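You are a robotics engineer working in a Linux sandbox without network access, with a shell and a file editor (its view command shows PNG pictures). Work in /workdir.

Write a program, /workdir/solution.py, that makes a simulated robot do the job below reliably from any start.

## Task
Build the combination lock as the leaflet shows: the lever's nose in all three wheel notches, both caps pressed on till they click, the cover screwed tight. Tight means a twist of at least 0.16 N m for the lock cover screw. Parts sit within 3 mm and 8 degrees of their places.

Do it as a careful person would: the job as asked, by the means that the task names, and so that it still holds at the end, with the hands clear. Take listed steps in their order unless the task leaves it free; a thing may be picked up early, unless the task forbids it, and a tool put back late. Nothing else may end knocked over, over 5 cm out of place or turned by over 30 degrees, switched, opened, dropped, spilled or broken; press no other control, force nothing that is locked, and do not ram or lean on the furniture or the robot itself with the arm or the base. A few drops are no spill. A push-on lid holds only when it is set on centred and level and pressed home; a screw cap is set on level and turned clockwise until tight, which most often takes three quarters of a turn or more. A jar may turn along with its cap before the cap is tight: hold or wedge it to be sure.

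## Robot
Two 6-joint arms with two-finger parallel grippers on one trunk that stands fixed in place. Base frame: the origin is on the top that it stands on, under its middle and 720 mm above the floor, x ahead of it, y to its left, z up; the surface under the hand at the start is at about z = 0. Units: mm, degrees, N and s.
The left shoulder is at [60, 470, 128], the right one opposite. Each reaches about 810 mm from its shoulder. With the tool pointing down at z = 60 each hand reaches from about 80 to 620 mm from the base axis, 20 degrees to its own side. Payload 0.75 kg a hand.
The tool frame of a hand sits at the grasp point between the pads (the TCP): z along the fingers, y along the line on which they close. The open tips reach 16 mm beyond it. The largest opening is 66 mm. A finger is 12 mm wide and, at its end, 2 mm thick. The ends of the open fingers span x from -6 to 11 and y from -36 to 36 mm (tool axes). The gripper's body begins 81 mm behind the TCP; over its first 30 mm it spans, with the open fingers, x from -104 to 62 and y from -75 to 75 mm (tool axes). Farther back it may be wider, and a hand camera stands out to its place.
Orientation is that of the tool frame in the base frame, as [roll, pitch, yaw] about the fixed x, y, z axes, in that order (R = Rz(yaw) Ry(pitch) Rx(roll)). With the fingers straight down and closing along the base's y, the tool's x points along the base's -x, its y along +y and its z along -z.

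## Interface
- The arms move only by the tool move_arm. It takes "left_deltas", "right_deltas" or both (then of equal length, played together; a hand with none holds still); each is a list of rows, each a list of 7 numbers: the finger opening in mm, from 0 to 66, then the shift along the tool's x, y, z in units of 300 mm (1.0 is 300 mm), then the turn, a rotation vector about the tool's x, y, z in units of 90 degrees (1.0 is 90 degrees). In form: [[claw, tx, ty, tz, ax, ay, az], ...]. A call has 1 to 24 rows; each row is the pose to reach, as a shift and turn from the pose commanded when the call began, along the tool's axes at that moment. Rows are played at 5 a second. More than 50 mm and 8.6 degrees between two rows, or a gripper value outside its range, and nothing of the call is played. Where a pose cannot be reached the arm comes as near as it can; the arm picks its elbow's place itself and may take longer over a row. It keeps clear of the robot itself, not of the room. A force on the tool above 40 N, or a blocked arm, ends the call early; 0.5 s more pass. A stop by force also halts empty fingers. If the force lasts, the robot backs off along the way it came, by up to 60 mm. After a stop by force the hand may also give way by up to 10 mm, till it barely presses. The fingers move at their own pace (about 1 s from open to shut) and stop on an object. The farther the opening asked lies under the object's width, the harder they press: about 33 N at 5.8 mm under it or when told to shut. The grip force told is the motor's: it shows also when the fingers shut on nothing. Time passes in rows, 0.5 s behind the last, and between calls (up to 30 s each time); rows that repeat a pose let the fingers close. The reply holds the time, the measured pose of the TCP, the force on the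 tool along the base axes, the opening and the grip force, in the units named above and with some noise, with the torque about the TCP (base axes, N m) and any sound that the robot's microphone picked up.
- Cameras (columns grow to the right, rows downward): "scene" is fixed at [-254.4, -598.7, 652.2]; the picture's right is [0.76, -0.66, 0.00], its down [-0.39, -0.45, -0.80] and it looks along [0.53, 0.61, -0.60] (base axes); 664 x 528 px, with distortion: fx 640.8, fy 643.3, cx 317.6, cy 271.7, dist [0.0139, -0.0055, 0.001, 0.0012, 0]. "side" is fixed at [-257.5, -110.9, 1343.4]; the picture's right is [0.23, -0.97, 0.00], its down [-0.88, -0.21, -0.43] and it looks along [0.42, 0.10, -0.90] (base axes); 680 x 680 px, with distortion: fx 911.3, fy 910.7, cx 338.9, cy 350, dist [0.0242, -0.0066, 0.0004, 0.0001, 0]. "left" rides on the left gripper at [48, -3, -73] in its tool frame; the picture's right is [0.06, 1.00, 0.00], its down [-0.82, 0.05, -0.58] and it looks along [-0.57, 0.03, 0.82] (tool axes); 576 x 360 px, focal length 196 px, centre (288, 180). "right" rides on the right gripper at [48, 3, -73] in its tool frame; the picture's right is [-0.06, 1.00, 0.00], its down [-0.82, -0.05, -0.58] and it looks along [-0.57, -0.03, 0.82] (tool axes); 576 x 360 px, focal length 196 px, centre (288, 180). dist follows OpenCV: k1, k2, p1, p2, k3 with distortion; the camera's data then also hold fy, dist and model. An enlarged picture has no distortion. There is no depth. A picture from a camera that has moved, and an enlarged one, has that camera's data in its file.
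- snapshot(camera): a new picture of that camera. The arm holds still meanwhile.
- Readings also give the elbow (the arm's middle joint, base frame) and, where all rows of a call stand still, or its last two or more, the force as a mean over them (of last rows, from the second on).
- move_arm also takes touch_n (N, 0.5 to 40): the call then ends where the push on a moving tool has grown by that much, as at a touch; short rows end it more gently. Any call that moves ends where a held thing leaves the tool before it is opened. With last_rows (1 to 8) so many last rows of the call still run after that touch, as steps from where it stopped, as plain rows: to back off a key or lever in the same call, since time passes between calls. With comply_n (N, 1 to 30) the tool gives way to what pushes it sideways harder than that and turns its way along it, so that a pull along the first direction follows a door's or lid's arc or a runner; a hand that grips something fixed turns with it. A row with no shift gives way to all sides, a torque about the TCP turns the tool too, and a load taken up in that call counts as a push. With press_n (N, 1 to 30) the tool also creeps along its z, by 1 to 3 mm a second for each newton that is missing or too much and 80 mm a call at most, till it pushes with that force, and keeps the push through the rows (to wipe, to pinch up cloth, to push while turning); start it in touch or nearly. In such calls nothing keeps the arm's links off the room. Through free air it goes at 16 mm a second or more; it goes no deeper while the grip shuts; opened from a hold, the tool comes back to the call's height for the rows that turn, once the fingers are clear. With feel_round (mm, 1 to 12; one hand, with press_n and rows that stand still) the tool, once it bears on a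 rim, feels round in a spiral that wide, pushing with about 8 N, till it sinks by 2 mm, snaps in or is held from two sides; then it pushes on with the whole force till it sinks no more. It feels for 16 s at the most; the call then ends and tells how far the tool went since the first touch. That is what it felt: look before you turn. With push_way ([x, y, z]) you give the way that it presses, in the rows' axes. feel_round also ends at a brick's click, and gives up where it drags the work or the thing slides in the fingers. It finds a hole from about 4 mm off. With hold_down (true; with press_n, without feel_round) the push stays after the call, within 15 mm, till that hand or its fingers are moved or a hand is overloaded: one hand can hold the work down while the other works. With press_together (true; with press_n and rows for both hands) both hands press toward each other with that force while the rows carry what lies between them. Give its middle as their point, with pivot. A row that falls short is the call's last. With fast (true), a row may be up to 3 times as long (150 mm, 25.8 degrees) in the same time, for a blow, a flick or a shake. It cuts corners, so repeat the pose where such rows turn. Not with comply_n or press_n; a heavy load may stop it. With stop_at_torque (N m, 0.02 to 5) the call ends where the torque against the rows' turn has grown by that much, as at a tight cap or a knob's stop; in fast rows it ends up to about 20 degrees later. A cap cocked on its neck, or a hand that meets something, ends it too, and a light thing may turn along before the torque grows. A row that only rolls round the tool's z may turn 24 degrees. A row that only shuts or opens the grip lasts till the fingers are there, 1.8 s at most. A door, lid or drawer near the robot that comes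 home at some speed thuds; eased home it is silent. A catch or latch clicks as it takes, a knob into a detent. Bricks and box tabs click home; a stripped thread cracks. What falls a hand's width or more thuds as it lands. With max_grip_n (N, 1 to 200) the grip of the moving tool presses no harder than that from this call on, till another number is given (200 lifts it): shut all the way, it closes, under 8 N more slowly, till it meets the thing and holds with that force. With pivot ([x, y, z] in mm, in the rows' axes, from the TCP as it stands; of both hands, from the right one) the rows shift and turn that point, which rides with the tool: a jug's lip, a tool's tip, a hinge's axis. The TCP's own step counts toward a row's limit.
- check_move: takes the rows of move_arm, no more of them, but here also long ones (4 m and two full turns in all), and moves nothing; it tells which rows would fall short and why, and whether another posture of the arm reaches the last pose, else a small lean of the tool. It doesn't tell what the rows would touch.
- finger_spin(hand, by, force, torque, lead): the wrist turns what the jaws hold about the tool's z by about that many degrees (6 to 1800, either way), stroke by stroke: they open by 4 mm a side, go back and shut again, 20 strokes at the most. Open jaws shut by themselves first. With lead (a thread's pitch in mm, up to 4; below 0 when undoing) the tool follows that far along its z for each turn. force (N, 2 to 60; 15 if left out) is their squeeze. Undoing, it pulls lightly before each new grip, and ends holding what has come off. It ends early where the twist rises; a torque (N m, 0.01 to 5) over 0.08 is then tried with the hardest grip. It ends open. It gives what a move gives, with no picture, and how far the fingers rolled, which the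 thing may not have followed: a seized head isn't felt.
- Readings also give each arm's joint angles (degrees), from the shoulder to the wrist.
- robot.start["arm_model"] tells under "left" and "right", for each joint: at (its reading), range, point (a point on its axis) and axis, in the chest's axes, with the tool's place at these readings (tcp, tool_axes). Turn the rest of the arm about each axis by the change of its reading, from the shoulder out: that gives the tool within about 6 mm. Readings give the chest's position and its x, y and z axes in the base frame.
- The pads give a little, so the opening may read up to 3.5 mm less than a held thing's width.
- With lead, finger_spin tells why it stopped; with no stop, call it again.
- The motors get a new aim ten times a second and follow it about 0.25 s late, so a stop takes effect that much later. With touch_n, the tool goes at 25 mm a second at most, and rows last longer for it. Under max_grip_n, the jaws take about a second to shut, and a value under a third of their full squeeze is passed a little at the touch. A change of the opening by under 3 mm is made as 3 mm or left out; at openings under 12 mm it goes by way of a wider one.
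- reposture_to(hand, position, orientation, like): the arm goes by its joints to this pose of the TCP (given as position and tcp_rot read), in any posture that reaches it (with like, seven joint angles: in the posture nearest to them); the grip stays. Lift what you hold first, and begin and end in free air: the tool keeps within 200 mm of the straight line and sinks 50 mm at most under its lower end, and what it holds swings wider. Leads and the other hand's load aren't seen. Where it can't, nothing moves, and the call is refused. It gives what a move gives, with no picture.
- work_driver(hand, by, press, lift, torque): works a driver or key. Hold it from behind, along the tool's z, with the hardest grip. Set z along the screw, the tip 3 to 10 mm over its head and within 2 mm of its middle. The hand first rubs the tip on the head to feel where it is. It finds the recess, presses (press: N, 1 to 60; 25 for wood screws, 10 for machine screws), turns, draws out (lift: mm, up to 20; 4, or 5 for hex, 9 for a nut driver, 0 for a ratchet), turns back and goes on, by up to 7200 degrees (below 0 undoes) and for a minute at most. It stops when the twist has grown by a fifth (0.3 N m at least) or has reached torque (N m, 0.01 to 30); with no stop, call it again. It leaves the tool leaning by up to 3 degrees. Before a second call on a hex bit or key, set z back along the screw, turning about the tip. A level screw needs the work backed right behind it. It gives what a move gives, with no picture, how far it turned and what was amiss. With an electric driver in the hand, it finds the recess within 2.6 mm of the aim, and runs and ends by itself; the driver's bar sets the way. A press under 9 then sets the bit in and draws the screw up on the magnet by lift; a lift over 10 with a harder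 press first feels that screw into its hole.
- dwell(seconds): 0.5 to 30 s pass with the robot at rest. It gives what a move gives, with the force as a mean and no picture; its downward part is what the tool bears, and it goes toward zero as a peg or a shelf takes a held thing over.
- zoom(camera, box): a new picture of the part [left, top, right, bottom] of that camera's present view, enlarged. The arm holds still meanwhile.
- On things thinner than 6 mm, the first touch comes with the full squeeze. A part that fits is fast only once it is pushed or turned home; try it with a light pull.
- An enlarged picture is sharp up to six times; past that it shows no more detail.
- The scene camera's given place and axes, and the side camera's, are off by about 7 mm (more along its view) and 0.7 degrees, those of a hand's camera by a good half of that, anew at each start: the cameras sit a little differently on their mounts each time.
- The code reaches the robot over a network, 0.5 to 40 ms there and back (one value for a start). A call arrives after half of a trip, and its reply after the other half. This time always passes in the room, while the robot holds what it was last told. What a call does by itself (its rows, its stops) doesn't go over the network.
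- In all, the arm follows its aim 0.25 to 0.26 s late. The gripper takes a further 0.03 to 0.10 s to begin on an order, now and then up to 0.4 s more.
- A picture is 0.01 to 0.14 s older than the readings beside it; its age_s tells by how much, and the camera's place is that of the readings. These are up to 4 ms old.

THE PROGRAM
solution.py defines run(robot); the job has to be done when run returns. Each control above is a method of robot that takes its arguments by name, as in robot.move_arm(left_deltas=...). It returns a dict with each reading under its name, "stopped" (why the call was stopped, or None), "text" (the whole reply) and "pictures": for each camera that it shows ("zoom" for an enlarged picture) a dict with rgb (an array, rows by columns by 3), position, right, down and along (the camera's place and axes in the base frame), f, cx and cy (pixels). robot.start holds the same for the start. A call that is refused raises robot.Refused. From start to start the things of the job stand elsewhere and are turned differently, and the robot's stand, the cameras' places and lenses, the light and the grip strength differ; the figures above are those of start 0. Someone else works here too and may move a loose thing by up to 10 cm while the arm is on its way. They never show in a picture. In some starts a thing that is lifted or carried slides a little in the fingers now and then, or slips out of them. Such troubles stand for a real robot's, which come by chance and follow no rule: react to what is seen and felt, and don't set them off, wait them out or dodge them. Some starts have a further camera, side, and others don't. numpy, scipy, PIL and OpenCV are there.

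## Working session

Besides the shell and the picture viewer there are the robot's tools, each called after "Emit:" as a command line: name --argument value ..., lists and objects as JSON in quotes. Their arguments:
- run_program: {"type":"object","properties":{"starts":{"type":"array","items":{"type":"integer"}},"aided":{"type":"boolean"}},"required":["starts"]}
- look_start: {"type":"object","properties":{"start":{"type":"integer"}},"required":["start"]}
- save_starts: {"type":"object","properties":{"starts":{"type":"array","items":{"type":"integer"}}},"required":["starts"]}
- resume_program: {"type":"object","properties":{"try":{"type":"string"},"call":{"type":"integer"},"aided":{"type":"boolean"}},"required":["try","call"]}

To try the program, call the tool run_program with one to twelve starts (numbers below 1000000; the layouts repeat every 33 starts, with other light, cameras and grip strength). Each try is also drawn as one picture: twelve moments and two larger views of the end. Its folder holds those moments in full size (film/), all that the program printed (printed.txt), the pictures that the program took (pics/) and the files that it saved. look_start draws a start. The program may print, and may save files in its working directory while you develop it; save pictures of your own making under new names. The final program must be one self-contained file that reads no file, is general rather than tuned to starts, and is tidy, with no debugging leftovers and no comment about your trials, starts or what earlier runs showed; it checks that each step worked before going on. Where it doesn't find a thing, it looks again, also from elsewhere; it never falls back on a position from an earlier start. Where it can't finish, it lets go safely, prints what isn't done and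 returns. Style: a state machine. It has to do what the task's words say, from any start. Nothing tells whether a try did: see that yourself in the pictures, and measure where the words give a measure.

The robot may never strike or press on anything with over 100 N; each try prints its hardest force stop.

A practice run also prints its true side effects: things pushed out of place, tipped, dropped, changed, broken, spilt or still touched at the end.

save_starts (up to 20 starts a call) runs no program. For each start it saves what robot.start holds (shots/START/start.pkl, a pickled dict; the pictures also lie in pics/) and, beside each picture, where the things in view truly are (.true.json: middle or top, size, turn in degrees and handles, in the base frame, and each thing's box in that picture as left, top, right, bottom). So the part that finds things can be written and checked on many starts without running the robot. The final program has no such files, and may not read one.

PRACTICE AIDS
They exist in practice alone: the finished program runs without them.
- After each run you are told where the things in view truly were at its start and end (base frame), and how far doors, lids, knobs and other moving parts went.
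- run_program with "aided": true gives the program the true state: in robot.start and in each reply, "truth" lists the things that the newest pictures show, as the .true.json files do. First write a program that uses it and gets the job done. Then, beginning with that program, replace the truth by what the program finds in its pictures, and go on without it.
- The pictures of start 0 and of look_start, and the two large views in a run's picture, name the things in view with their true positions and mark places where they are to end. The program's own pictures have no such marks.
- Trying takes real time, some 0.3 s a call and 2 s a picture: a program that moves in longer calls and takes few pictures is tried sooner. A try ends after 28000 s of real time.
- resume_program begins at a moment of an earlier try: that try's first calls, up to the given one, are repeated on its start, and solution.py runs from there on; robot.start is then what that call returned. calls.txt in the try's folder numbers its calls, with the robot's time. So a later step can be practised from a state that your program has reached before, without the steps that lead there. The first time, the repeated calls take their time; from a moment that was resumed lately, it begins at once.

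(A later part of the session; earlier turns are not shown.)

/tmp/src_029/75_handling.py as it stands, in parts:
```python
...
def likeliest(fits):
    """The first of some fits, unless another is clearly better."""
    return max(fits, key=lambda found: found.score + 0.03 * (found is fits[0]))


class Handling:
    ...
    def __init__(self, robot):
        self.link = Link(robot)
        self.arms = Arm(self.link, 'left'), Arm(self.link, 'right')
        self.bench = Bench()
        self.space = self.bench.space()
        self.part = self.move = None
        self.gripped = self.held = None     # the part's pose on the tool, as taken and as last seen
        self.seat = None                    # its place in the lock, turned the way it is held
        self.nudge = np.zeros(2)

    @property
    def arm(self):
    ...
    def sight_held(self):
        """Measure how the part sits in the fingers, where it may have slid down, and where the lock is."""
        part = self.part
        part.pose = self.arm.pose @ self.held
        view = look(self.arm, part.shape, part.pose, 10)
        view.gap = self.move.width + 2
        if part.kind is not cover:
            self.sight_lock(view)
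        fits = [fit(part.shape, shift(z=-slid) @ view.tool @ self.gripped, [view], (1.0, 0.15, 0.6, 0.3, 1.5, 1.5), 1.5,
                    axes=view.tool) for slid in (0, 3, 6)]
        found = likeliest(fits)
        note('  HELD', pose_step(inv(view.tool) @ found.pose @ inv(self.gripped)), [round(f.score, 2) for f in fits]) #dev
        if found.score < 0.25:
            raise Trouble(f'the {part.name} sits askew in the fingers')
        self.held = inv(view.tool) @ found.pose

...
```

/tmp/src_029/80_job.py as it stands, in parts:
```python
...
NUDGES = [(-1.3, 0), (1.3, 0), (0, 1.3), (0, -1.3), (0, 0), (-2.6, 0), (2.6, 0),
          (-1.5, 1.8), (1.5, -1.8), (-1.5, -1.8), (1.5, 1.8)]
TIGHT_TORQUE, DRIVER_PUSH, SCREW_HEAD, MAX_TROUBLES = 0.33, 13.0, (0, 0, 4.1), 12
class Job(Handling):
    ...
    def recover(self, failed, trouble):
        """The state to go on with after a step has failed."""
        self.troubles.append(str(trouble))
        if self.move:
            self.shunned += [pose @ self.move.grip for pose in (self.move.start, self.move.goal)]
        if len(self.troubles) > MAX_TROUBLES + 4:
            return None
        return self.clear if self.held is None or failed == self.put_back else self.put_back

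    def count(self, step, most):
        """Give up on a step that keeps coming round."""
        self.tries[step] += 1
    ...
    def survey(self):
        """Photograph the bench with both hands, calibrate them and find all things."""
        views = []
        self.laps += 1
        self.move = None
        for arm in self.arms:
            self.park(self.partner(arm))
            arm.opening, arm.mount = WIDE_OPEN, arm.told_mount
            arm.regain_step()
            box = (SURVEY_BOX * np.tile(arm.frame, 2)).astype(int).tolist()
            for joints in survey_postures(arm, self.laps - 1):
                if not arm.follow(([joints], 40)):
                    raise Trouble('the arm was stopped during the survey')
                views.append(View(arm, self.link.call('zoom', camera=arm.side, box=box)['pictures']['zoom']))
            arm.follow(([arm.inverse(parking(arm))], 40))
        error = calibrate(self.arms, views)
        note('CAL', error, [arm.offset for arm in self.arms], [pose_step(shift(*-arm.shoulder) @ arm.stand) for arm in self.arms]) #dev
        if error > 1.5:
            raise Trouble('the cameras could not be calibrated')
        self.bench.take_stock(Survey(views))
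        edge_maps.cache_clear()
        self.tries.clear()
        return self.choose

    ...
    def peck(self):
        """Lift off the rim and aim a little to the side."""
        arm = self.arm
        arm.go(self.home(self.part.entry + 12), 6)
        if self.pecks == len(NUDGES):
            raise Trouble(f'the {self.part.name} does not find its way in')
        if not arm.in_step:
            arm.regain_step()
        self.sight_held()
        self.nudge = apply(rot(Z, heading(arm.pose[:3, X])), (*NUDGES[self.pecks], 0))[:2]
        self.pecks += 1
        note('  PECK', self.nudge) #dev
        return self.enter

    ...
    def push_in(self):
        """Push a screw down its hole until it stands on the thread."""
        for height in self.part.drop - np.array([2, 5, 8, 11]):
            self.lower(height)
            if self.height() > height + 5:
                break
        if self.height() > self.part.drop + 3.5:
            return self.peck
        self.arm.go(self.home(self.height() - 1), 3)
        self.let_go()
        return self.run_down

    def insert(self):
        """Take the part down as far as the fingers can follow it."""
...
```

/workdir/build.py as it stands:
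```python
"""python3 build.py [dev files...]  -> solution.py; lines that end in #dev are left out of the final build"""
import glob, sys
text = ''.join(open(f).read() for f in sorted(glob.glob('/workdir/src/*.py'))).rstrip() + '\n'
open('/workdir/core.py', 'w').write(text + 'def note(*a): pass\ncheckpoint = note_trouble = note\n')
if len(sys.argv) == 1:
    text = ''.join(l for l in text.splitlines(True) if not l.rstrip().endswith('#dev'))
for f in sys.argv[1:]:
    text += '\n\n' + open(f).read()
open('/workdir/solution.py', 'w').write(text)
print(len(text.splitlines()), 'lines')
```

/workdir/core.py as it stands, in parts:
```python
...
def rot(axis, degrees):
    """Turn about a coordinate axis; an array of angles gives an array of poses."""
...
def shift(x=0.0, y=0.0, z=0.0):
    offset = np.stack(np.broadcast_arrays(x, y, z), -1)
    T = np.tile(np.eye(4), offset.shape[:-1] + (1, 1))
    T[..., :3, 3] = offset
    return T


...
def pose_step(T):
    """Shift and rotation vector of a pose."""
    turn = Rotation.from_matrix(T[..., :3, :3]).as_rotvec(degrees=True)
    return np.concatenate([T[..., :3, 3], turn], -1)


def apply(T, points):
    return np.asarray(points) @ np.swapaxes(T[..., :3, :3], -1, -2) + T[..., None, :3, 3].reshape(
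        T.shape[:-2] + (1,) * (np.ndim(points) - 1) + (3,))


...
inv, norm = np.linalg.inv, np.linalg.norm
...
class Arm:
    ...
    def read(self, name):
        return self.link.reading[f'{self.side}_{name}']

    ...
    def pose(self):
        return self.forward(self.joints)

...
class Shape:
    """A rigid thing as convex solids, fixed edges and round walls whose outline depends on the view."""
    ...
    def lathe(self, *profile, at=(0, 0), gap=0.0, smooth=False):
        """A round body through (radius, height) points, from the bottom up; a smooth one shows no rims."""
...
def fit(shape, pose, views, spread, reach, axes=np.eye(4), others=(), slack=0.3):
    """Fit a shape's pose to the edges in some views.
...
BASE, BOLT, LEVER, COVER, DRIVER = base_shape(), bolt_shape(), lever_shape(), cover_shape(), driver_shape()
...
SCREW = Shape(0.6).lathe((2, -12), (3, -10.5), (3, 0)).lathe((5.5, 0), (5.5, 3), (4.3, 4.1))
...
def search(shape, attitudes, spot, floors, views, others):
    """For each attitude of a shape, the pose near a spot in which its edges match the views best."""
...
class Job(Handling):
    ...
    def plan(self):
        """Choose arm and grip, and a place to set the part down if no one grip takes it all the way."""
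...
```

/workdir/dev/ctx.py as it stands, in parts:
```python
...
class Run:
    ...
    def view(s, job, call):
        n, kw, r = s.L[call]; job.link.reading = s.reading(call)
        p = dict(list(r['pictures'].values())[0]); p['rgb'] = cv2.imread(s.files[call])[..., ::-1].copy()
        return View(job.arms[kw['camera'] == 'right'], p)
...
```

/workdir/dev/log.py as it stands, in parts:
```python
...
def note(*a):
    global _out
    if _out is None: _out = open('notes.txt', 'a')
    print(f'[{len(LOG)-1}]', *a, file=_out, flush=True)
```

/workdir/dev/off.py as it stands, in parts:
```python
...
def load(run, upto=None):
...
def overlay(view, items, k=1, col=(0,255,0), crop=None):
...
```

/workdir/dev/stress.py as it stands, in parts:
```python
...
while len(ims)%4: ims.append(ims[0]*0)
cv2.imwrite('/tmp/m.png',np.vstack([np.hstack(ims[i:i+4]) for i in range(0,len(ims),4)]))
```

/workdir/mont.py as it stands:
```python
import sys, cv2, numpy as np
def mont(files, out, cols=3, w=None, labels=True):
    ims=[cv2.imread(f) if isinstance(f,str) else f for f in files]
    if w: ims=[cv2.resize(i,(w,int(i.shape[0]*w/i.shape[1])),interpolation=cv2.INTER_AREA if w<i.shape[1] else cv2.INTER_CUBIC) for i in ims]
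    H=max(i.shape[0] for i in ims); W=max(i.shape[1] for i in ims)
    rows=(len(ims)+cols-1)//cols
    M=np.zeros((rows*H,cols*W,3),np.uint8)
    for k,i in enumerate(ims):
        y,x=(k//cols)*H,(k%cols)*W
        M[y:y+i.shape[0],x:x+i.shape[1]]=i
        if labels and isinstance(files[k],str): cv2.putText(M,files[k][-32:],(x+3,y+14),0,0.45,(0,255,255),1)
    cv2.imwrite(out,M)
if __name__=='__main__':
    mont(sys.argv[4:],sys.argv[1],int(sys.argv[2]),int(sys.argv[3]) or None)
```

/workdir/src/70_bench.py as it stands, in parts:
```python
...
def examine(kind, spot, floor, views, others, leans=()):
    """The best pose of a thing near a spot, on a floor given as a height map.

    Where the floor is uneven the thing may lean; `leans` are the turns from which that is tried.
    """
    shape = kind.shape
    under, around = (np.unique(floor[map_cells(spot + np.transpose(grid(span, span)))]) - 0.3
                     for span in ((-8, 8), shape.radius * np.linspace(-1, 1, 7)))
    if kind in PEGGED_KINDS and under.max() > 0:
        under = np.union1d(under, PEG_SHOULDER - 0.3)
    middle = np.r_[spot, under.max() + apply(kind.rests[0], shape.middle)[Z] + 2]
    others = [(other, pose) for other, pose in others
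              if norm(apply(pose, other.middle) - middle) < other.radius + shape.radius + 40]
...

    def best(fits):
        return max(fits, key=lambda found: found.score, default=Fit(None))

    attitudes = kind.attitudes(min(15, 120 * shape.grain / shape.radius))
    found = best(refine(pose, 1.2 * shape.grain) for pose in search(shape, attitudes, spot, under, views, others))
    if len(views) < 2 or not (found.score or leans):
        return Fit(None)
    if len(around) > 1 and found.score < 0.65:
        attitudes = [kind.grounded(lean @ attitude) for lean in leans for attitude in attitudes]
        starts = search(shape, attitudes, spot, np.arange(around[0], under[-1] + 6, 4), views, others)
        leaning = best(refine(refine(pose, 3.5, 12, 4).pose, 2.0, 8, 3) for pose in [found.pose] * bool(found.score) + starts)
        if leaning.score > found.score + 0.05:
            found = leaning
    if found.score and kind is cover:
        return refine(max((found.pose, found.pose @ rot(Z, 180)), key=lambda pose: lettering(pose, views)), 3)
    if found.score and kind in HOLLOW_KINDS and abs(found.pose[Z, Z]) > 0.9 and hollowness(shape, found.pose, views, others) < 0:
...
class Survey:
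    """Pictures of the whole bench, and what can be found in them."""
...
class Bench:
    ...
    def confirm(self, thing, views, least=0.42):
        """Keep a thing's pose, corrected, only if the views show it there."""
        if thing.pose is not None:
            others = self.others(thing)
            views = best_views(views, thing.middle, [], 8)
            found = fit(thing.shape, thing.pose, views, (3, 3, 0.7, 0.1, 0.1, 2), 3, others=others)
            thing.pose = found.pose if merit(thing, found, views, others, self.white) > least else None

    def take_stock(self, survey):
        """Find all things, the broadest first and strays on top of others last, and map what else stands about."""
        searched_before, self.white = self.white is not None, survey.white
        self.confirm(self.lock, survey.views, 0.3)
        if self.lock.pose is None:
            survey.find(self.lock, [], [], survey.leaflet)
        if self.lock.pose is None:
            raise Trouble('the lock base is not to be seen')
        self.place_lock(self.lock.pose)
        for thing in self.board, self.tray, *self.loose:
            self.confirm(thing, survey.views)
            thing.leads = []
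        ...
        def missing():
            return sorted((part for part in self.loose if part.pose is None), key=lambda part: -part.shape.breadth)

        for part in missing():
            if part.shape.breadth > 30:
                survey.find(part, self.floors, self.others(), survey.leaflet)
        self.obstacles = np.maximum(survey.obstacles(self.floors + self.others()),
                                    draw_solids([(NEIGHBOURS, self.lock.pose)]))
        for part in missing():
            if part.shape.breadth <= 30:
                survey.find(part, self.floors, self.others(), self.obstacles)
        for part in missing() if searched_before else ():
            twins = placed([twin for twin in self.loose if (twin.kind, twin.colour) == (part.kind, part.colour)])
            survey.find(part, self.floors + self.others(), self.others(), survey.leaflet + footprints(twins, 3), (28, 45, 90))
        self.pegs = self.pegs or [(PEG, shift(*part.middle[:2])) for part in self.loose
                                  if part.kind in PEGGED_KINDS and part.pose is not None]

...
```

```bash
cd /workdir && cat > /tmp/a12.py <<'E'
from dev.ctx import *
items=pickle.load(open('/tmp/held.pkl','rb')); Rs={}; tiles=[]
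def shape(top=4.3,wall=3,h=4.1): return Shape(0.6).lathe((2,-12),(3,-10.5),(3,0)).lathe((5.5,0),(5.5,wall),(top,h))
S=eval(sys.argv[1]) if len(sys.argv)>1 else SCREW
for name,n,st,d,_ in items:
    R=Rs.setdefault(d,None) or Run(d.split('/')[-1]); Rs[d]=R
    job=R.job(n); v=R.view(job,n-1); v.gap=13; G=job.gripped
    pad=G[:3,3]+1.5*G[:3,2]; res=[]
    for tip in (0,-10,10):
        for slid in (0,3):
            start=shift(z=-slid)@v.tool@shift(*pad)@rot(Y,tip)@shift(*-pad)@G
            f=fit(S,start,[v],(1.5,.15,.6,.3,6,1.5),1.5,axes=v.tool)
            res.append((f.score,pose_step(inv(v.tool)@f.pose@inv(G))[4],f))
    best=max(res,key=lambda r:r[0]); f=best[2]
    tipv=apply(inv(v.tool)@f.pose,(0,0,-12))-apply(G,(0,0,-12)); ax=G[:3,2]; lat=tipv-ax*(tipv@ax)
    print(name,n,st[0],'tilt %.1f s %.2f'%(best[1],best[0]),'tip',lat.round(1),' '.join('%.0f/%.0f'%(r[1],r[0]*100) for r in res))
    im=overlay(v,[(S,f.pose)])[100:270,203:373].copy(); cv2.putText(im,f'{name} {n} {best[1]:.0f}',(2,12),0,.45,(0,255,255),1); tiles.append(im)
while len(tiles)%9: tiles.append(tiles[0]*0)
cv2.imwrite('/tmp/m.png',np.vstack([np.hstack(tiles[i:i+9]) for i in range(0,len(tiles),9)]))
E
./py -W ignore /tmp/a12.py
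```

```text
8.1 640 a tilt -10.1 s 0.52 tip [-2.6  0.1 -1.2] 1/41 0/41 -9/51 -10/52 13/45 14/44
8.1 715 a tilt 9.5 s 0.52 tip [1.6 0.1 0.7] 2/47 2/47 -7/44 -7/46 9/52 11/50
8.1 723 p tilt -11.0 s 0.47 tip [-2.4  0.1 -1.1] 0/43 0/44 -7/42 -11/47 9/45 10/45
8.16 551 a tilt 2.7 s 0.75 tip [0.2 0.2 0.1] 0/74 2/70 -5/72 -6/67 3/75 4/67
8.16 626 a tilt 1.1 s 0.76 tip [-0.6  0.1 -0.3] 1/76 3/72 -8/53 -7/48 3/75 4/68
8.19 488 a tilt 3.8 s 0.68 tip [0.4 0.  0.3] 3/67 4/68 -1/65 -0/64 6/66 8/66
8.19 680 a tilt 5.0 s 0.72 tip [ 0.  -0.3  0. ] 2/41 -2/49 -10/48 -10/51 5/72 7/67
8.19 688 p tilt 6.1 s 0.67 tip [ 0.3 -0.2  0.2] 4/66 0/45 -14/47 -11/51 6/67 8/56
8.19 696 p tilt 5.9 s 0.62 tip [ 0.5 -0.1  0.3] 3/53 2/40 -17/45 -13/47 6/62 7/55
8.20 461 a tilt 5.8 s 0.68 tip [ 0.9 -0.4  0.4] 1/67 1/54 -14/43 -10/50 3/68 6/68
8.20 669 a tilt 1.5 s 0.67 tip [-0.2 -0.3 -0.1] 1/65 2/67 -2/63 -3/53 5/66 7/67
8.22 493 a tilt 1.8 s 0.69 tip [0.6 0.3 0.3] 2/69 4/69 -17/51 -16/47 5/68 7/66
8.22 560 a tilt 6.3 s 0.76 tip [ 0.8 -0.   0.4] 1/73 6/73 -2/70 -15/55 6/76 9/71
8.8 514 a tilt 0.7 s 0.54 tip [ 0.3 -0.2  0.2] 1/54 -0/46 -8/50 -10/45 5/50 7/44
8.8 588 a tilt 1.4 s 0.67 tip [ 0.7 -0.3  0.4] 1/62 1/67 -3/58 -1/63 6/57 13/40
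8.9 531 a tilt -0.9 s 0.71 tip [-1.  -0.1 -0.5] -1/71 1/70 -9/51 -11/53 3/69 4/68
8.9 598 a tilt 4.4 s 0.74 tip [ 0.9 -0.1  0.5] 1/74 3/72 -2/72 -2/70 4/74 6/71
8.9 605 p tilt 4.5 s 0.74 tip [ 0.9 -0.1  0.5] 2/74 4/72 -4/70 -1/70 4/74 6/70
9.10 567 a tilt 6.2 s 0.71 tip [ 1.2 -0.3  0.5] 1/69 2/54 -9/58 -11/59 6/71 9/55
9.10 628 a tilt 0.1 s 0.67 tip [ 0.1 -0.2  0. ] 0/67 -1/50 -11/44 -10/48 5/66 10/48
9.11 430 a tilt 0.2 s 0.73 tip [ 0.9 -0.2  0.4] 0/73 3/67 -4/70 -8/47 4/73 8/51
9.11 495 a tilt 3.1 s 0.73 tip [ 0.7 -0.   0.3] 1/72 2/68 -5/66 -19/55 3/73 4/70
9.16 434 a tilt 3.1 s 0.72 tip [0.2 0.2 0.1] 1/72 3/69 -4/70 -5/64 3/72 5/66
9.16 634 a tilt 1.2 s 0.73 tip [-0.3  0.2 -0.1] 1/73 2/68 -4/71 -14/45 3/70 4/68
9.19 479 a tilt 6.4 s 0.72 tip [0.9 0.  0.6] 4/71 4/71 -1/60 -11/46 6/72 8/70
9.19 557 a tilt 6.3 s 0.68 tip [ 0.4 -0.3  0.2] 2/64 2/67 -14/43 -15/45 5/66 6/68
9.4 480 a tilt 5.1 s 0.68 tip [1.1 0.2 1. ] 2/68 3/68 -1/66 0/66 5/68 6/65
9.4 488 p tilt 1.4 s 0.72 tip [0.4 0.1 0.3] 1/72 2/68 -4/68 -4/60 4/71 5/60
9.4 496 p tilt -1.1 s 0.70 tip [-0.   0.1 -0. ] -1/70 0/66 -3/69 -3/67 2/69 4/58
9.4 580 a tilt 1.3 s 0.74 tip [0.5 0.2 0.3] 1/74 1/64 -1/74 -2/64 6/73 9/61
9.5 572 a tilt 1.1 s 0.74 tip [-0.6 -0.2 -0.3] 1/74 2/60 -11/53 -12/53 4/72 6/56
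9.5 653 a tilt 6.3 s 0.63 tip [ 0.3 -0.2  0.2] 2/60 2/52 -13/43 -15/44 6/63 8/61
9.5 661 p tilt 6.6 s 0.64 tip [ 0.3 -0.2  0.2] 0/40 -3/42 -13/43 -11/46 7/64 9/61
9.5 669 p tilt 6.6 s 0.60 tip [ 0.6 -0.2  0.3] 2/54 3/60 -2/47 -3/45 5/56 7/60
9.5 675 p tilt 6.6 s 0.59 tip [ 0.6 -0.2  0.3] 2/50 2/58 -12/40 -15/42 4/55 7/59
9.5 681 p tilt 6.6 s 0.59 tip [ 0.6 -0.2  0.3] 2/53 3/59 -3/47 -10/39 4/55 7/59
9.5 689 p tilt 6.6 s 0.58 tip [ 0.6 -0.2  0.3] 2/50 2/57 -3/45 -4/44 5/52 7/58
9.5 697 p tilt 6.4 s 0.58 tip [ 0.6 -0.2  0.3] 2/50 2/57 -3/43 -5/40 4/53 6/58
9.5 705 p tilt 7.1 s 0.56 tip [ 0.8 -0.1  0.5] 0/47 0/46 -8/45 -10/43 10/45 7/56
9.6 488 a tilt 5.6 s 0.74 tip [ 2.  -0.1  1.2] -1/72 -1/67 -3/71 -3/69 6/74 7/70
9.6 552 a tilt 4.4 s 0.74 tip [ 0.7 -0.   0.3] 2/74 4/71 -3/71 -4/65 4/74 6/69
9.7 425 a tilt 6.3 s 0.74 tip [ 1.7 -0.   0.8] 1/72 1/67 -2/72 -2/69 6/74 9/68
9.7 519 a tilt 5.1 s 0.71 tip [1.5 0.  0.8] -0/64 -0/68 -4/58 -2/67 3/67 5/71
9.9 475 a tilt 2.7 s 0.73 tip [-0.3 -0.1 -0.2] 0/72 1/71 -4/71 -16/50 3/73 5/69
9.9 545 a tilt 2.7 s 0.76 tip [ 0.  -0.1  0. ] 3/76 4/69 -1/73 -5/50 6/75 7/66
```

View /tmp/m.png

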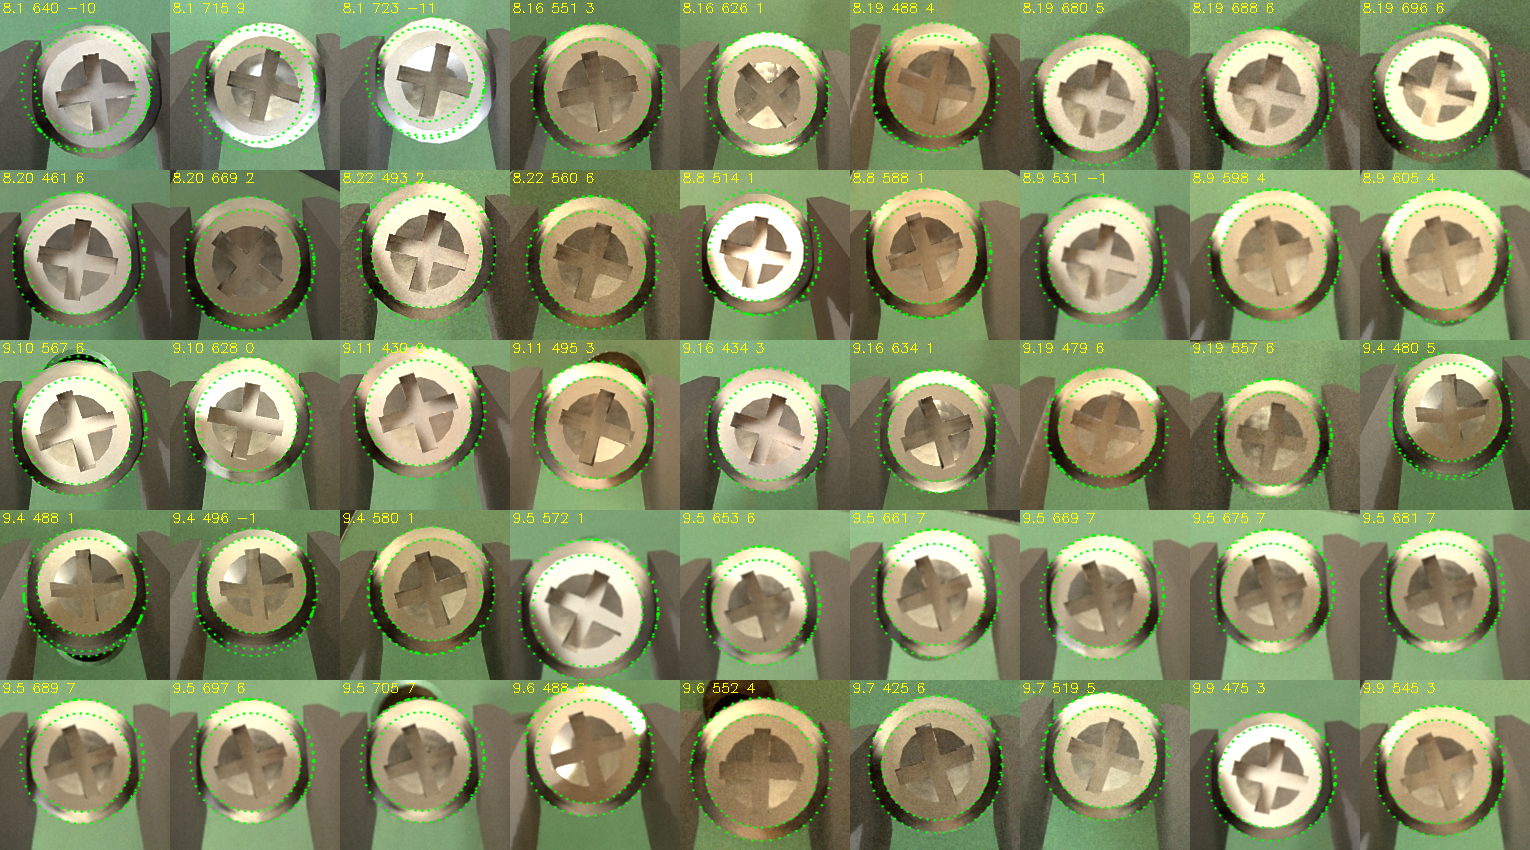

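```bash
cd /workdir && cat > /tmp/e2.py <<'E'
from dev.ed import sub, cut
sub('src/80_job.py',
("""        if len(self.troubles) > MAX_TROUBLES + 4:
            return None
""","""        if len(self.troubles) > MAX_TROUBLES + 4:
            return None
        if failed == self.inspect:
            self.part.leads = [(self.lock @ self.part.seat @ shift(*self.part.shape.middle))[:2, 3]]
            return self.look_closer
"""),
("self.bench.take_stock(Survey(views))","self.bench.take_stock(Survey(views), self.part)"),
("""        if self.pecks == len(NUDGES):
""","""        if self.pecks == (5 if self.part.kind is screw else len(NUDGES)):    # touches tip a screw in the fingers
"""),
("""        for height in self.part.drop - np.array([2, 5, 8, 11]):
""","""        self.nudge = np.zeros(2)
        for height in self.part.drop - np.array([2, 5, 8, 11]):
"""),
("self.part.drop + 3.5:","self.part.drop + 3:"))
sub('src/75_handling.py',
("""                    axes=view.tool) for slid in (0, 3, 6)]
""","""                    axes=view.tool) for slid in ((0,) if part.kind is screw else (0, 3, 6))]
"""))
sub('src/70_bench.py',
("""    def take_stock(self, survey):
        \"\"\"Find all things, the broadest first and strays on top of others last, and map what else stands about.\"\"\"
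        searched_before, self.white = self.white is not None, survey.white
""","""    def take_stock(self, survey, wanted=None):
        \"\"\"Find all things, the broadest first, and map what else stands about.

        Once the work has begun and a part is `wanted`, strays are also sought on top of other things.
        \"\"\"
        self.white = survey.white
"""),
("""        for part in missing() if searched_before else ():
""","""        if wanted:
            self.confirm(wanted, survey.views)
        for part in missing() if wanted else ():
"""),
("""    Where the floor is uneven the thing may lean; `leans` are the turns from which that is tried.
""","""    Where the floor is uneven the thing may lean; `leans` are the turns from which that is tried anywhere.
"""),
("    if len(around) > 1 and found.score < 0.65:","    if len(around) > 1 and found.score < 0.65 or leans and found.score < 0.45:"))
E
python3 - <<'E'
import sys; sys.path.insert(0,'/workdir'); exec(open('/tmp/e2.py').read())
E
sed -n 1,21p dev/h.py | cut -c1-200; python3 build.py dev/log.py dev/h.py; sed -n 1,178p src/30_camera.py | sed -n 1,75p
```

```text
import os, io, traceback, gzip, resource
REAL_LIMIT, TROUBLE_LIMIT = 4500, 4
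_fit = fit; _ov = [0]; _T0 = time.time(); _OFF = [0]; QUIET = [False]
def _name(shape): return next((k for k, v in globals().items() if v is shape and k.isupper()), '?')
def fit(shape, pose, views, spread, reach, axes=np.eye(4), others=(), slack=0.3):
    f = _fit(shape, pose, views, spread, reach, axes, others, slack)
    if 0 < len(views) <= 2 and _name(shape) != '?' and sys._getframe(1).f_code.co_name != 'refine':
        fr = make_pose(apply(pose, shape.middle), axes[:3, :3]); _ov[0] += 1
        note('  fit', _ov[0], _name(shape), pose_step(inv(fr) @ f.pose @ inv(pose) @ fr), 'score %.2f n %d' % (f.score, f.seen))
        v = views[0]; im = np.clip(v.rgb[..., ::-1] * min(2., 110 / np.median(v.rgb)), 0, 255).astype('uint8').copy()
        P, px, n, sc = seen_edges(shape, f.pose, v, others)
        for p in px: cv2.circle(im, tuple((p * 16).astype(int)), 10, (0, 255, 0), -1, cv2.LINE_AA, 4)
        cv2.putText(im, f'{_ov[0]} {_name(shape)} {f.score:.2f}', (4, 18), 0, .6, (0, 255, 255), 2); cv2.imwrite(f'ov{_ov[0]:03d}.jpg', im, [cv2.IMWRITE_JPEG_QUALITY, 80])
    return f
class _P(pickle.Pickler):
    def persistent_id(s, o):
        if isinstance(o, (Kind, Shape)) or (isinstance(o, type) and o.__name__ in ('Job', 'Bench', 'Part', 'Move', 'Arm', 'Link')):
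            return next(k for k, v in globals().items() if v is o)
        if isinstance(o, (Logged, Space)): return 'None'
class _U(pickle.Unpickler):
    def persistent_load(s, k): return globals().get(k)
2309 lines
# ---------------------------------------------------------------- cameras and their calibration

class View:
    """A hand camera's picture and the true pose it was taken from."""

    def __init__(self, arm, picture):
        self.arm, self.rgb = arm, np.asarray(picture['rgb'], np.uint8)
        self.focal = float(picture['f'])
        self.centre = np.array([picture['cx'], picture['cy']]) - 0.5
        self.size = np.array(self.rgb.shape[1::-1])
        self.told_joints = arm.told_joints(told_camera(picture) @ inv(arm.told_mount))
        self.width = self.gap = arm.read('grip_width')
        self.correction = np.eye(4)
        self.update()

    def update(self):
        self.pose = self.arm.forward(self.told_joints + self.arm.offset) @ self.arm.mount @ self.correction
        self.tool = self.pose @ inv(self.arm.mount)
        self.eye = self.pose[:3, 3]

    @property
    def fingers(self):
        return finger_shape(round(self.gap, 1)), self.tool

    def project(self, points):
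        """Pixels and depths of points."""
        local = (points - self.eye) @ self.pose[:3, :3]
        depth = np.maximum(local[..., 2:], 1e-3)
        return self.focal * local[..., :2] / depth + self.centre, depth[..., 0]

    def inside(self, pixels, margin=2):
        return np.all((pixels >= margin) & (pixels < self.size - 1 - margin), -1)

    def on_plane(self, pixel, height):
        ray = self.pose[:3, :3] @ np.append((np.asarray(pixel) - self.centre) / self.focal, 1)
        return self.eye + ray * (height - self.eye[Z]) / ray[Z]

    def homography(self, corner, cell, height):
        """From a level grid (rows along x, columns along y) to pixels."""
        plane = np.array([[0, cell, corner[X]], [cell, 0, corner[Y]], [0, 0, height]], float)
        plane[:, 2] -= self.eye
        lens = np.array([[self.focal, 0, self.centre[0]], [0, self.focal, self.centre[1]], [0, 0, 1]])
        return lens @ self.pose[:3, :3].T @ plane

    def from_above(self, image, corner, cell, shape, height):
        """An image of this view laid onto a level grid."""
        return cv2.warpPerspective(image, self.homography(corner, cell, height), shape[::-1],
                                   flags=cv2.INTER_LINEAR | cv2.WARP_INVERSE_MAP)


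def take_view(arm, points=None):
    """A picture from a hand's camera, enlarged round the given points."""
    if points is None:
        return View(arm, arm.link.call('snapshot', camera=arm.side)['pictures'][arm.side])
    local = apply(inv(arm.pose @ arm.mount), points)
    pixels = np.clip(arm.lens[:2] + arm.lens[2] * local[:, :2] / np.maximum(local[:, 2:], 1), 0, arm.frame)
    size = arm.frame * np.clip(np.ceil(72 * (np.ptp(pixels, axis=0) / arm.frame).max()) / 72, 1 / 6, 1)
    corner = np.clip(np.rint((pixels.min(0) + pixels.max(0) - size) / 2), 0, arm.frame - size)
    box = np.rint(np.r_[corner, corner + size]).astype(int).tolist()
    return View(arm, arm.link.call('zoom', camera=arm.side, box=box)['pictures']['zoom'])


def bench_features(view, cell=0.7, size=720):
    """Upright SIFT features of a view laid onto the bench: pixels, places and descriptors."""
    corner = view.on_plane(view.size / 2, 0)[:2] - cell * size / 2
    grey = cv2.cvtColor(view.rgb, cv2.COLOR_RGB2GRAY).astype(np.float32)
    grey = np.clip(120 * (grey / np.median(grey)) ** 0.6, 1, 255)
    flat = view.from_above(grey, corner, cell, (size, size), 5).astype(np.uint8)
    sift = cv2.SIFT_create(1300, contrastThreshold=0.008)
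    found = sift.detect(flat, cv2.erode((flat > 0).astype(np.uint8), np.ones((15, 15))))
    keys = list({key.pt: key for key in found}.values())
    for key in keys:
        key.angle = 0
    keys, descriptors = sift.compute(flat, keys)
    if len(keys) < 12:
```

```bash
cd /workdir && cat > /tmp/a13.py <<'E'
import re,glob,collections,numpy as np
S=collections.defaultdict(list);A=collections.defaultdict(list);Hh=collections.defaultdict(list)
for d in sorted(glob.glob('runs/029_*')):
    for l in open(d+'/notes.txt'):
        m=re.search(r'== (\w+) (.*?) call',l)
        if m: part=m.group(2).rstrip(' 123').split()[-1] if m.group(2) else ''
        if 'SEATED' in l: S[part].append(max(eval(l[l.rindex('['):])))
        if 'HELD' in l: Hh[part].append(max(eval(l[l.rindex('['):])))
        m=re.search(r'AT .* (\d\.\d+) \d+',l)
        if m: A[part].append(float(m.group(1)))
for k in A: print(k,'AT',np.sort(A[k])[:4],'HELD',np.sort(Hh[k])[:4],'SEATED',np.sort(S[k])[:5])
E
./py /tmp/a13.py; grep -h "TIGHTEN\|\]   in \[\|\]   on \[" runs/029_*/notes.txt | cut -c1-110 | grep TIGHTEN | cut -d' ' -f2- | cut -c1-75; grep -n "RESUME" dev/*.py build.py | head -5
```

```text
wheel AT [0.65 0.69 0.69 0.69] HELD [0.65 0.69 0.69 0.7 ] SEATED [0.67 0.69 0.72 0.73 0.73]
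spacer AT [0.18 0.69 0.7  0.71] HELD [0.55 0.57 0.58 0.58] SEATED [0.7  0.7  0.7  0.71 0.71]
disc AT [0.58 0.59 0.59 0.61] HELD [0.6  0.61 0.61 0.62] SEATED [0.64 0.65 0.66 0.66 0.66]
cap AT [0.   0.48 0.48 0.49] HELD [0.43 0.43 0.44 0.46] SEATED [0.53 0.53 0.53 0.53 0.54]
bolt AT [0.58 0.59 0.6  0.6 ] HELD [0.25 0.56 0.56 0.59] SEATED [0.65 0.66 0.67 0.67 0.69]
lever AT [0.51 0.52 0.55 0.56] HELD [0.59 0.62 0.63 0.63] SEATED [0.57 0.59 0.62 0.63 0.63]
spring AT [0.65 0.68 0.71 0.72] HELD [0.6  0.62 0.66 0.68] SEATED [0.84 0.85 0.85 0.85 0.85]
plunger AT [0.64 0.65 0.66 0.66] HELD [0.53 0.54 0.63 0.65] SEATED [0.65 0.69 0.69 0.7  0.7 ]
cover AT [0.56 0.56 0.58 0.6 ] HELD [0.61 0.63 0.64 0.65] SEATED [0.66 0.66 0.67 0.67 0.68]
screw AT [0.09 0.35 0.36 0.43] HELD [0.42 0.46 0.55 0.55] SEATED [0.26 0.29 0.4  0.45 0.51]
screwdriver AT [0.54 0.57 0.58 0.59] HELD [] SEATED []
TIGHTEN True [ 4.27 -1.81 -0.56] turned -242.75320816771566 stopped in row 
TIGHTEN True [-1.5   0.62 -2.45] turned -50.43145568036395 stopped in row 1
TIGHTEN False [ 4.09 -4.87  0.38] turned -270.67545814300195 None
TIGHTEN False [ 0.73  2.82 -4.71] turned -270.9894994876166 None
TIGHTEN False [ 1.71 -2.05 -1.54] turned -271.3064462866259 None
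TIGHTEN True [ 0.83  0.89 -1.05] turned -45.02254309284605 stopped in row 1
TIGHTEN True [-0.14  1.7   0.21] turned -116.22335936105708 stopped in row 
TIGHTEN True [-0.47 -1.86  0.17] turned -60.4079355455481 stopped in row 18
TIGHTEN False [ 4.56 -0.83  2.81] turned -271.74726096534783 None
TIGHTEN False [ 2.77 -1.19  1.51] turned -271.7097025808095 None
TIGHTEN True [ 2.65 -0.38  0.33] turned -233.60644045963716 stopped in row 
TIGHTEN True [-0.02  1.41 -0.22] turned -130.96326068885122 stopped in row 
TIGHTEN True [-0.58  0.06 -0.47] turned -167.636570917362 stopped in row 20
TIGHTEN False [-2.52 -0.28  4.54] turned -270.27054899997364 None
TIGHTEN False [-2.09  1.99  1.73] turned -271.54394968102145 None
TIGHTEN False [ 0.8   1.79 -0.39] turned -272.6108314268461 None
TIGHTEN True [ 0.01 -1.08 -0.77] turned -150.74738222124344 stopped in row 
TIGHTEN True [ 0.01 -1.45 -0.71] turned -132.1081040644582 stopped in row 1
TIGHTEN True [ 5.31  3.32 -2.87] turned -161.79291225376258 stopped in row 
TIGHTEN True [-0.3   0.87 -1.72] turned -83.91919208891369 stopped in row 2
TIGHTEN True [ 1.32 -0.33 -1.91] turned -18.7678841075777 stopped in row 7 
TIGHTEN True [-1.55 -0.62 -1.44] turned -37.01973094600906 stopped in row 1
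TIGHTEN True [-0.71 -0.27  0.16] turned -77.81150026716793 stopped in row 2
TIGHTEN True [-0.17  3.16 -0.07] turned -134.5771432477293 stopped in row 1
dev/h.py:41:        if RESUME:
dev/h.py:42:            job, name, n = load_job(RESUME); _OFF[0] = n; job.link.robot = Logged(robot)
dev/h.py:50:RESUME = FIRST = None
```

```bash
cd /workdir && cat > /tmp/a14.py <<'E'
import re,glob,pickle
for d in sorted(glob.glob('runs/029_*')):
    L=pickle.load(open(d+'/log.pkl','rb'))
    for l in open(d+'/notes.txt'):
        if 'TIGHTEN' in l:
            c=int(l[1:l.index(']')]); n,kw,r=L[c]; side='left' if 'left_deltas' in kw else 'right'
            print(d[9:],c,l.split('TIGHTEN')[1][:48].replace('turned',''),r[side+'_torque'],r[side+'_wrist_force'],r[side+'_grip_width'],(r['stopped'] or '')[30:110])
E
./py /tmp/a14.py | cut -c1-220; grep -n "HELD" runs/029_*/notes.txt | grep "\[0.2[0-9], 0.[012]" | cut -c1-200
```

```text
start10 715  True [ 4.27 -1.81 -0.56]  -242.7532081677 [0.31, 0.16, -0.12] [4.5, -11.1, 8.1] 24.8  the torque grew by the amount asked; the commanded pose is now the measured one
start10 726  True [-1.5   0.62 -2.45]  -50.43145568036 [0.23, 0.18, -0.1] [4.3, -4.2, 4.3] 24.8  the torque grew by the amount asked; the commanded pose is now the measured one
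start11 580  False [ 4.09 -4.87  0.38]  -270.675458143 [-0.64, -0.19, 0.13] [0.2, -1.2, 8.2] 25.1 
start11 594  False [ 0.73  2.82 -4.71]  -270.989499487 [0.42, 0.07, 0.14] [2.5, -8.8, 13.0] 24.6 
start11 608  False [ 1.71 -2.05 -1.54]  -271.306446286 [-0.17, 0.01, 0.1] [4.8, -12.1, 11.7] 24.6 
start11 620  True [ 0.83  0.89 -1.05]  -45.02254309284 [-0.05, 0.16, -0.08] [-2.1, 5.7, -3.3] 24.3  the torque grew by the amount asked; the commanded pose is now the measured one
start11 631  True [-0.14  1.7   0.21]  -116.2233593610 [0.31, 0.18, -0.09] [4.3, -6.0, 7.9] 24.3 the torque grew by the amount asked; the commanded pose is now the measured one
start16 744  True [-0.47 -1.86  0.17]  -60.40793554554 [0.16, 0.02, -0.11] [1.7, -2.2, 2.3] 24.4  the torque grew by the amount asked; the commanded pose is now the measured one
start16 757  False [ 4.56 -0.83  2.81]  -271.747260965 [0.3, -0.11, 0.06] [-0.1, 0.2, 17.4] 24.4 
start16 770  False [ 2.77 -1.19  1.51]  -271.709702580 [-0.06, 0.12, 0.08] [1.8, -1.8, 16.9] 24.4 
start16 786  True [ 2.65 -0.38  0.33]  -233.6064404596 [0.03, 0.03, -0.07] [0.7, -0.2, 1.1] 24.4  the torque grew by the amount asked; the commanded pose is now the measured one
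start19 642  True [-0.02  1.41 -0.22]  -130.9632606888 [-0.35, -0.12, -0.09] [-5.2, 12.3, -9.2] 24.8  the torque grew by the amount asked; the commanded pose is now the measured one
start19 656  True [-0.58  0.06 -0.47]  -167.6365709173 [0.23, -0.03, -0.04] [3.0, -3.6, 3.5] 24.8  the torque grew by the amount asked; the commanded pose is now the measured one
start4 685  False [-2.52 -0.28  4.54]  -270.270548999 [0.36, -0.06, 0.1] [-1.1, 1.4, 20.5] 25.0 
start4 699  False [-2.09  1.99  1.73]  -271.543949681 [0.01, -0.01, 0.17] [-5.0, 10.1, 5.2] 23.8 
start4 715  False [ 0.8   1.79 -0.39]  -272.610831426 [-0.29, -0.22, 0.2] [-5.0, 8.5, 2.4] 23.8 
start4 727  True [ 0.01 -1.08 -0.77]  -150.7473822212 [0.09, 0.16, -0.07] [1.7, -3.9, 2.7] 23.4  the torque grew by the amount asked; the commanded pose is now the measured one
start4 742  True [ 0.01 -1.45 -0.71]  -132.1081040644 [-0.05, 0.17, -0.05] [1.1, -0.4, 0.5] 23.0  the torque grew by the amount asked; the commanded pose is now the measured one
start6 746  True [ 5.31  3.32 -2.87]  -161.7929122537 [0.35, 0.07, -0.09] [5.2, -13.0, 9.7] 24.5  the torque grew by the amount asked; the commanded pose is now the measured one
start6 760  True [-0.3   0.87 -1.72]  -83.91919208891 [0.25, 0.17, -0.12] [4.7, -6.3, 6.9] 24.1  the torque grew by the amount asked; the commanded pose is now the measured one
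start7 599  True [ 1.32 -0.33 -1.91]  -18.76788410757 [-0.15, -0.03, -0.07] [-1.8, 1.8, -2.5] 25.3 the torque grew by the amount asked; the commanded pose is now the measured one
start7 609  True [-1.55 -0.62 -1.44]  -37.01973094600 [-0.29, -0.09, -0.06] [-2.2, 2.6, -4.1] 25.3  the torque grew by the amount asked; the commanded pose is now the measured one
start9 627  True [-0.71 -0.27  0.16]  -77.81150026716 [0.22, 0.14, -0.08] [5.8, -11.5, 8.2] 25.1  the torque grew by the amount asked; the commanded pose is now the measured one
start9 638  True [-0.17  3.16 -0.07]  -134.5771432477 [0.16, 0.18, -0.04] [3.5, -4.6, 4.8] 25.1  the torque grew by the amount asked; the commanded pose is now the measured one
runs/029_start3/notes.txt:331:[276]   HELD [ 0.75 -0.4   0.1  -0.04  0.76  0.27] [0.25, 0.19, 0.2]
```

```bash
cd /workdir && sed -n 316,349p runs/029_start3/notes.txt | cut -c1-150
```

```text
[263] PLAN bolt right 4.2 final tilts [15, 15] [ 39.  31.  85. -17.  61. -97.] [ 61.  23.  93.   9.  51. 146.] pt [21.64  0.   29.09]
[264] == approach bolt call 264 t 472.9 real 1052 cpu 135
[267]   land [ 0.04 -0.42  0.25] [-0.04 -0.28  0.44 -0.06 -0.51  0.03]
[268]   fit 90 BOLT [-0.16  0.4   1.24 -0.03 -0.17  0.14] score 0.60 n 229
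[268] AT bolt 0.6 229
[268] == grasp bolt call 268 t 480.9 real 1061 cpu 135
[269]   land [0.26 0.2  1.49] [-0.03 -0.23  0.1   0.07 -0.15  0.05]
[270]   grip 23.3 31.2 miss [-0.07 -0.   -0.31]
[271] == align bolt call 271 t 487.1 real 1067 cpu 135
[274]   land [-0.06 -0.92 -1.29] [ 0.01  0.06  0.12 -0.17  0.03  0.1 ]
[276]   fit 91 BASE [ 0.55 -0.86 -0.08 -0.    0.   -0.02] score 0.74 n 521
[276]   fit 92 BASE [ 0.55 -0.86 -0.08 -0.    0.   -0.03] score 0.74 n 521
[276]   fit 93 BOLT [ 0.91 -0.25 -0.3  -0.04  0.76  0.27] score 0.25 n 214
[276]   fit 94 BOLT [ 0.55 -0.08  0.05 -0.   -0.02  0.31] score 0.19 n 222
[276]   fit 95 BOLT [-0.38 -0.2  -0.01  0.04 -0.35 -0.79] score 0.20 n 221
[276]   HELD [ 0.75 -0.4   0.1  -0.04  0.76  0.27] [0.25, 0.19, 0.2]
[276] == enter bolt call 276 t 499.2 real 1084 cpu 136
[277]   land [-0.06  0.22 -0.79] [-0.03  0.13 -0.05  0.15  0.   -0.1 ]
[278]   push 6.2 0 [0.56 1.   1.32] [1.0, 2.5, 2.0] 23.3
[278] == insert bolt call 278 t 503.1 real 1090 cpu 136
[279]   push 0.0 0 [1.33 0.75 1.43] [0.6, 0.2, 3.8] 23.3
[281] == inspect bolt call 281 t 507.2 real 1097 cpu 136
[283]   fit 96 BASE [-0.05  0.1   0.09  0.    0.    0.04] score 0.70 n 621
[283]   fit 97 BASE [-0.05  0.1   0.09  0.    0.    0.04] score 0.70 n 621
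[283]   fit 98 BOLT [-0.16 -0.08  1.73  0.48  0.02  1.97] score 0.74 n 229
[283]   fit 99 BOLT [-0.15 -0.11 -2.    0.49  0.01  1.97] score 0.74 n 228
[283]   fit 100 BOLT [-0.14 -0.15 -5.53  0.36 -0.02  1.98] score 0.72 n 228
[283] SEATED bolt [-0.08 -0.03  1.7  -0.01  0.48  1.97] [0.74, 0.74, 0.72]
[283] TURN [-0.01  0.48  1.97] height 1.7 True
[283]   fit 101 BOLT [-0.29  0.25  0.01  0.    0.    1.75] score 0.64 n 228
[283] BOLT [-0.26 -0.17  0.01  0.    0.    1.75]
[283] == choose bolt call 283 t 507.2 real 1099 cpu 137
[283] RSS 352
[283] == plan lever call 283 t 507.2 real 1099 cpu 137
```

```bash
cd /workdir && python3 mont.py /tmp/m.jpg 2 576 runs/029_start3/ov090.jpg runs/029_start3/ov093.jpg; grep -h -A14 "== align bolt" runs/029_*/notes.txt | grep HELD | cut -c1-120
```

```text
[405]   HELD [-0.56 -0.2   0.33  0.   -0.   -0.39] [0.65, 0.61, 0.44]
[267]   HELD [ 0.2  -0.09 -0.2   0.15 -0.15  0.49] [0.65, 0.6, 0.37]
[266]   HELD [-0.18  0.27  0.01 -0.08  0.25  0.32] [0.7, 0.59, 0.39]
[280]   HELD [-1.54 -0.33 -0.1   0.09 -0.31 -0.39] [0.56, 0.52, 0.19]
[276]   HELD [ 0.75 -0.4   0.1  -0.04  0.76  0.27] [0.25, 0.19, 0.2]
[288]   HELD [ 0.07  0.16 -0.06 -0.21  0.13 -0.45] [0.65, 0.57, 0.37]
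[414]   HELD [ 0.22 -0.25  0.28  0.01  0.43 -0.21] [0.56, 0.56, 0.4]
[301]   HELD [0.62 0.12 1.09 0.06 0.94 0.23] [0.57, 0.59, 0.5]
[261]   HELD [-1.18 -0.07  2.73 -0.15  0.57 -0.22] [0.6, 0.64, 0.58]
[297]   HELD [ 0.04  0.07 -0.13  0.14 -0.32 -0.2 ] [0.6, 0.53, 0.28]
```

View /tmp/m.jpg

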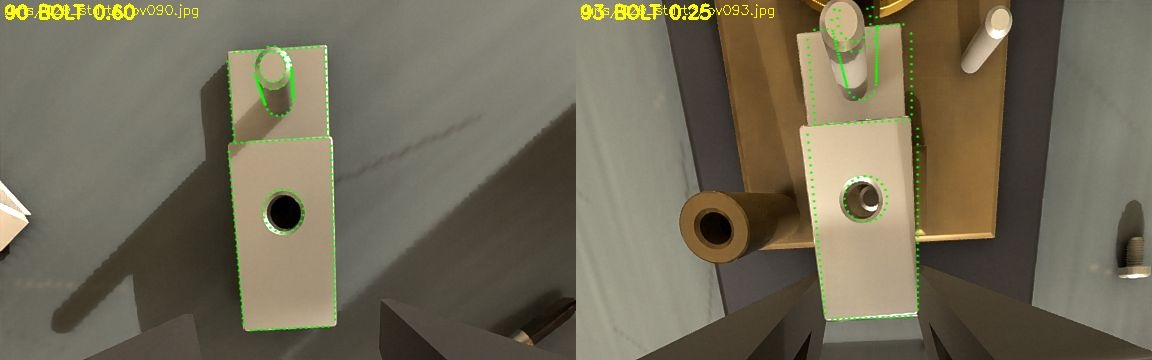

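```bash
cd /workdir && cat > /tmp/e3.py <<'E'
from dev.ed import sub, cut
sub('src/75_handling.py',
("""        found = likeliest(fits)
        note('  HELD',""","""        found = likeliest(fits)
        if found.score < 0.4:
            found = likeliest([found, fit(part.shape, found.pose, [view], (2, 1.5, 0.6, 1, 3, 4), 3, axes=view.tool)])
        note('  HELD',"""))
E
python3 - <<'E'
import sys; sys.path.insert(0,'/workdir'); exec(open('/tmp/e3.py').read())
E
sed -i "s/^RESUME = FIRST = None/RESUME, FIRST = '029_start5\/state_721.pkl', None/" dev/h.py; python3 build.py dev/log.py dev/h.py
cat > /tmp/a15.py <<'E'
from dev.ctx import *
R=Run('029_start3'); job=R.job(276); v=R.view(job,275); v.gap=26
f=fit(BOLT,v.tool@job.held,[v],(2,1.5,.6,1,3,4),3,axes=v.tool); print(f.score,pose_step(inv(v.tool)@f.pose@inv(job.gripped)))
R=Run('029_start3'); job=R.job(436); job.looked_closer=True; job.park=lambda a:None; core.note=print; job.plan()
E
./py -W ignore /tmp/a15.py; sed -n 719,724p runs/029_start5/calls.txt
```

```text
2311 lines
0.7311566505520165 [ 0.91 -0.5  -0.41  0.39  0.4  -1.65]
PLAN screw 1 left 19.2 [131.92 -43.32   6.95] tilts [29, 0] [  74.   39.   76.   27.   79. -128.] [ 83.  38.  73.   1.  69. -67.] pt [ 7.2   3.88 13.23]
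719 1349.2 s zoom
720 1350.7 s move_arm
721 1352.2 s move_arm
722 1352.3 s zoom
723 1352.3 s zoom
724 1353.8 s move_arm
```

Emit:
resume_program --try "029_start5" --call 721

```text
start 5: the program ran to its end; ended at 2055 s after 301 calls; force stops 0; side effects: none; picture: runs/030_start5/film.png
truly, at the start (base frame, mm): brass lock wheel middle [267.0, 325.0, 21.0], turned -41.0 degrees; wheel spacer middle [342.0, 357.0, 20.0], turned -76.0 degrees; steel lock wheel middle [207.0, 217.0, 21.0], turned -136.0 degrees; wheel spacer middle [356.0, 301.0, 20.0], turned -76.0 degrees; copper lock wheel middle [185.0, 304.0, 21.0], turned -6.0 degrees; wheel spacer middle [370.0, 244.0, 20.0], turned -76.0 degrees; drive disc middle [289.0, 237.0, 21.0], turned -76.0 degrees; lock bolt middle [75.0, -175.0, 18.0], turned -82.0 degrees; lock lever middle [413.0, -36.0, 12.0], turned 1.0 degrees; relock spring middle [478.0, -38.0, 8.0], turned 5.0 degrees; relock plunger middle [76.0, -110.0, 11.0], turned 154.0 degrees; lock cover middle [422.0, 80.0, 39.0], turned -90.0 degrees; post cap middle [276.0, -144.0, 16.0], turned -12.0 degrees; lever cap middle [164.0, -54.0, 6.0], turned 73.0 degrees; lock cover screw middle [191.0, -143.0, 4.0], turned 136.0 degrees; lock cover screw middle [301.0, -313.0, 4.0], turned -125.0 degrees
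truly, at the end (base frame, mm): brass lock wheel middle [278.0, 72.0, 37.0], turned -91.0 degrees; wheel spacer middle [278.0, 72.0, 50.0], turned -105.0 degrees; steel lock wheel middle [278.0, 72.0, 45.0], turned -90.0 degrees; wheel spacer middle [278.0, 72.0, 59.0], turned -91.0 degrees; copper lock wheel middle [278.0, 72.0, 54.0], turned -90.0 degrees; wheel spacer middle [278.0, 72.0, 41.0], turned -122.0 degrees; drive disc middle [278.0, 72.0, 64.0], turned -92.0 degrees; lock bolt middle [278.0, 4.0, 47.0], turned -91.0 degrees; lock lever middle [279.0, 35.0, 46.0], turned -91.0 degrees; relock spring middle [309.0, 37.0, 37.0], turned 78.0 degrees; relock plunger middle [309.0, 36.0, 56.0], turned -42.0 degrees; lock cover middle [279.0, 49.0, 62.0], turned -90.0 degrees; post cap middle [278.0, 72.0, 74.0], turned -149.0 degrees; lever cap middle [279.0, 26.0, 64.0], turned -33.0 degrees; lock cover screw middle [247.0, -4.0, 81.0], turned 37.0 degrees; lock cover screw middle [310.0, 106.0, 81.0], turned 40.0 degrees
The lock is built.
```

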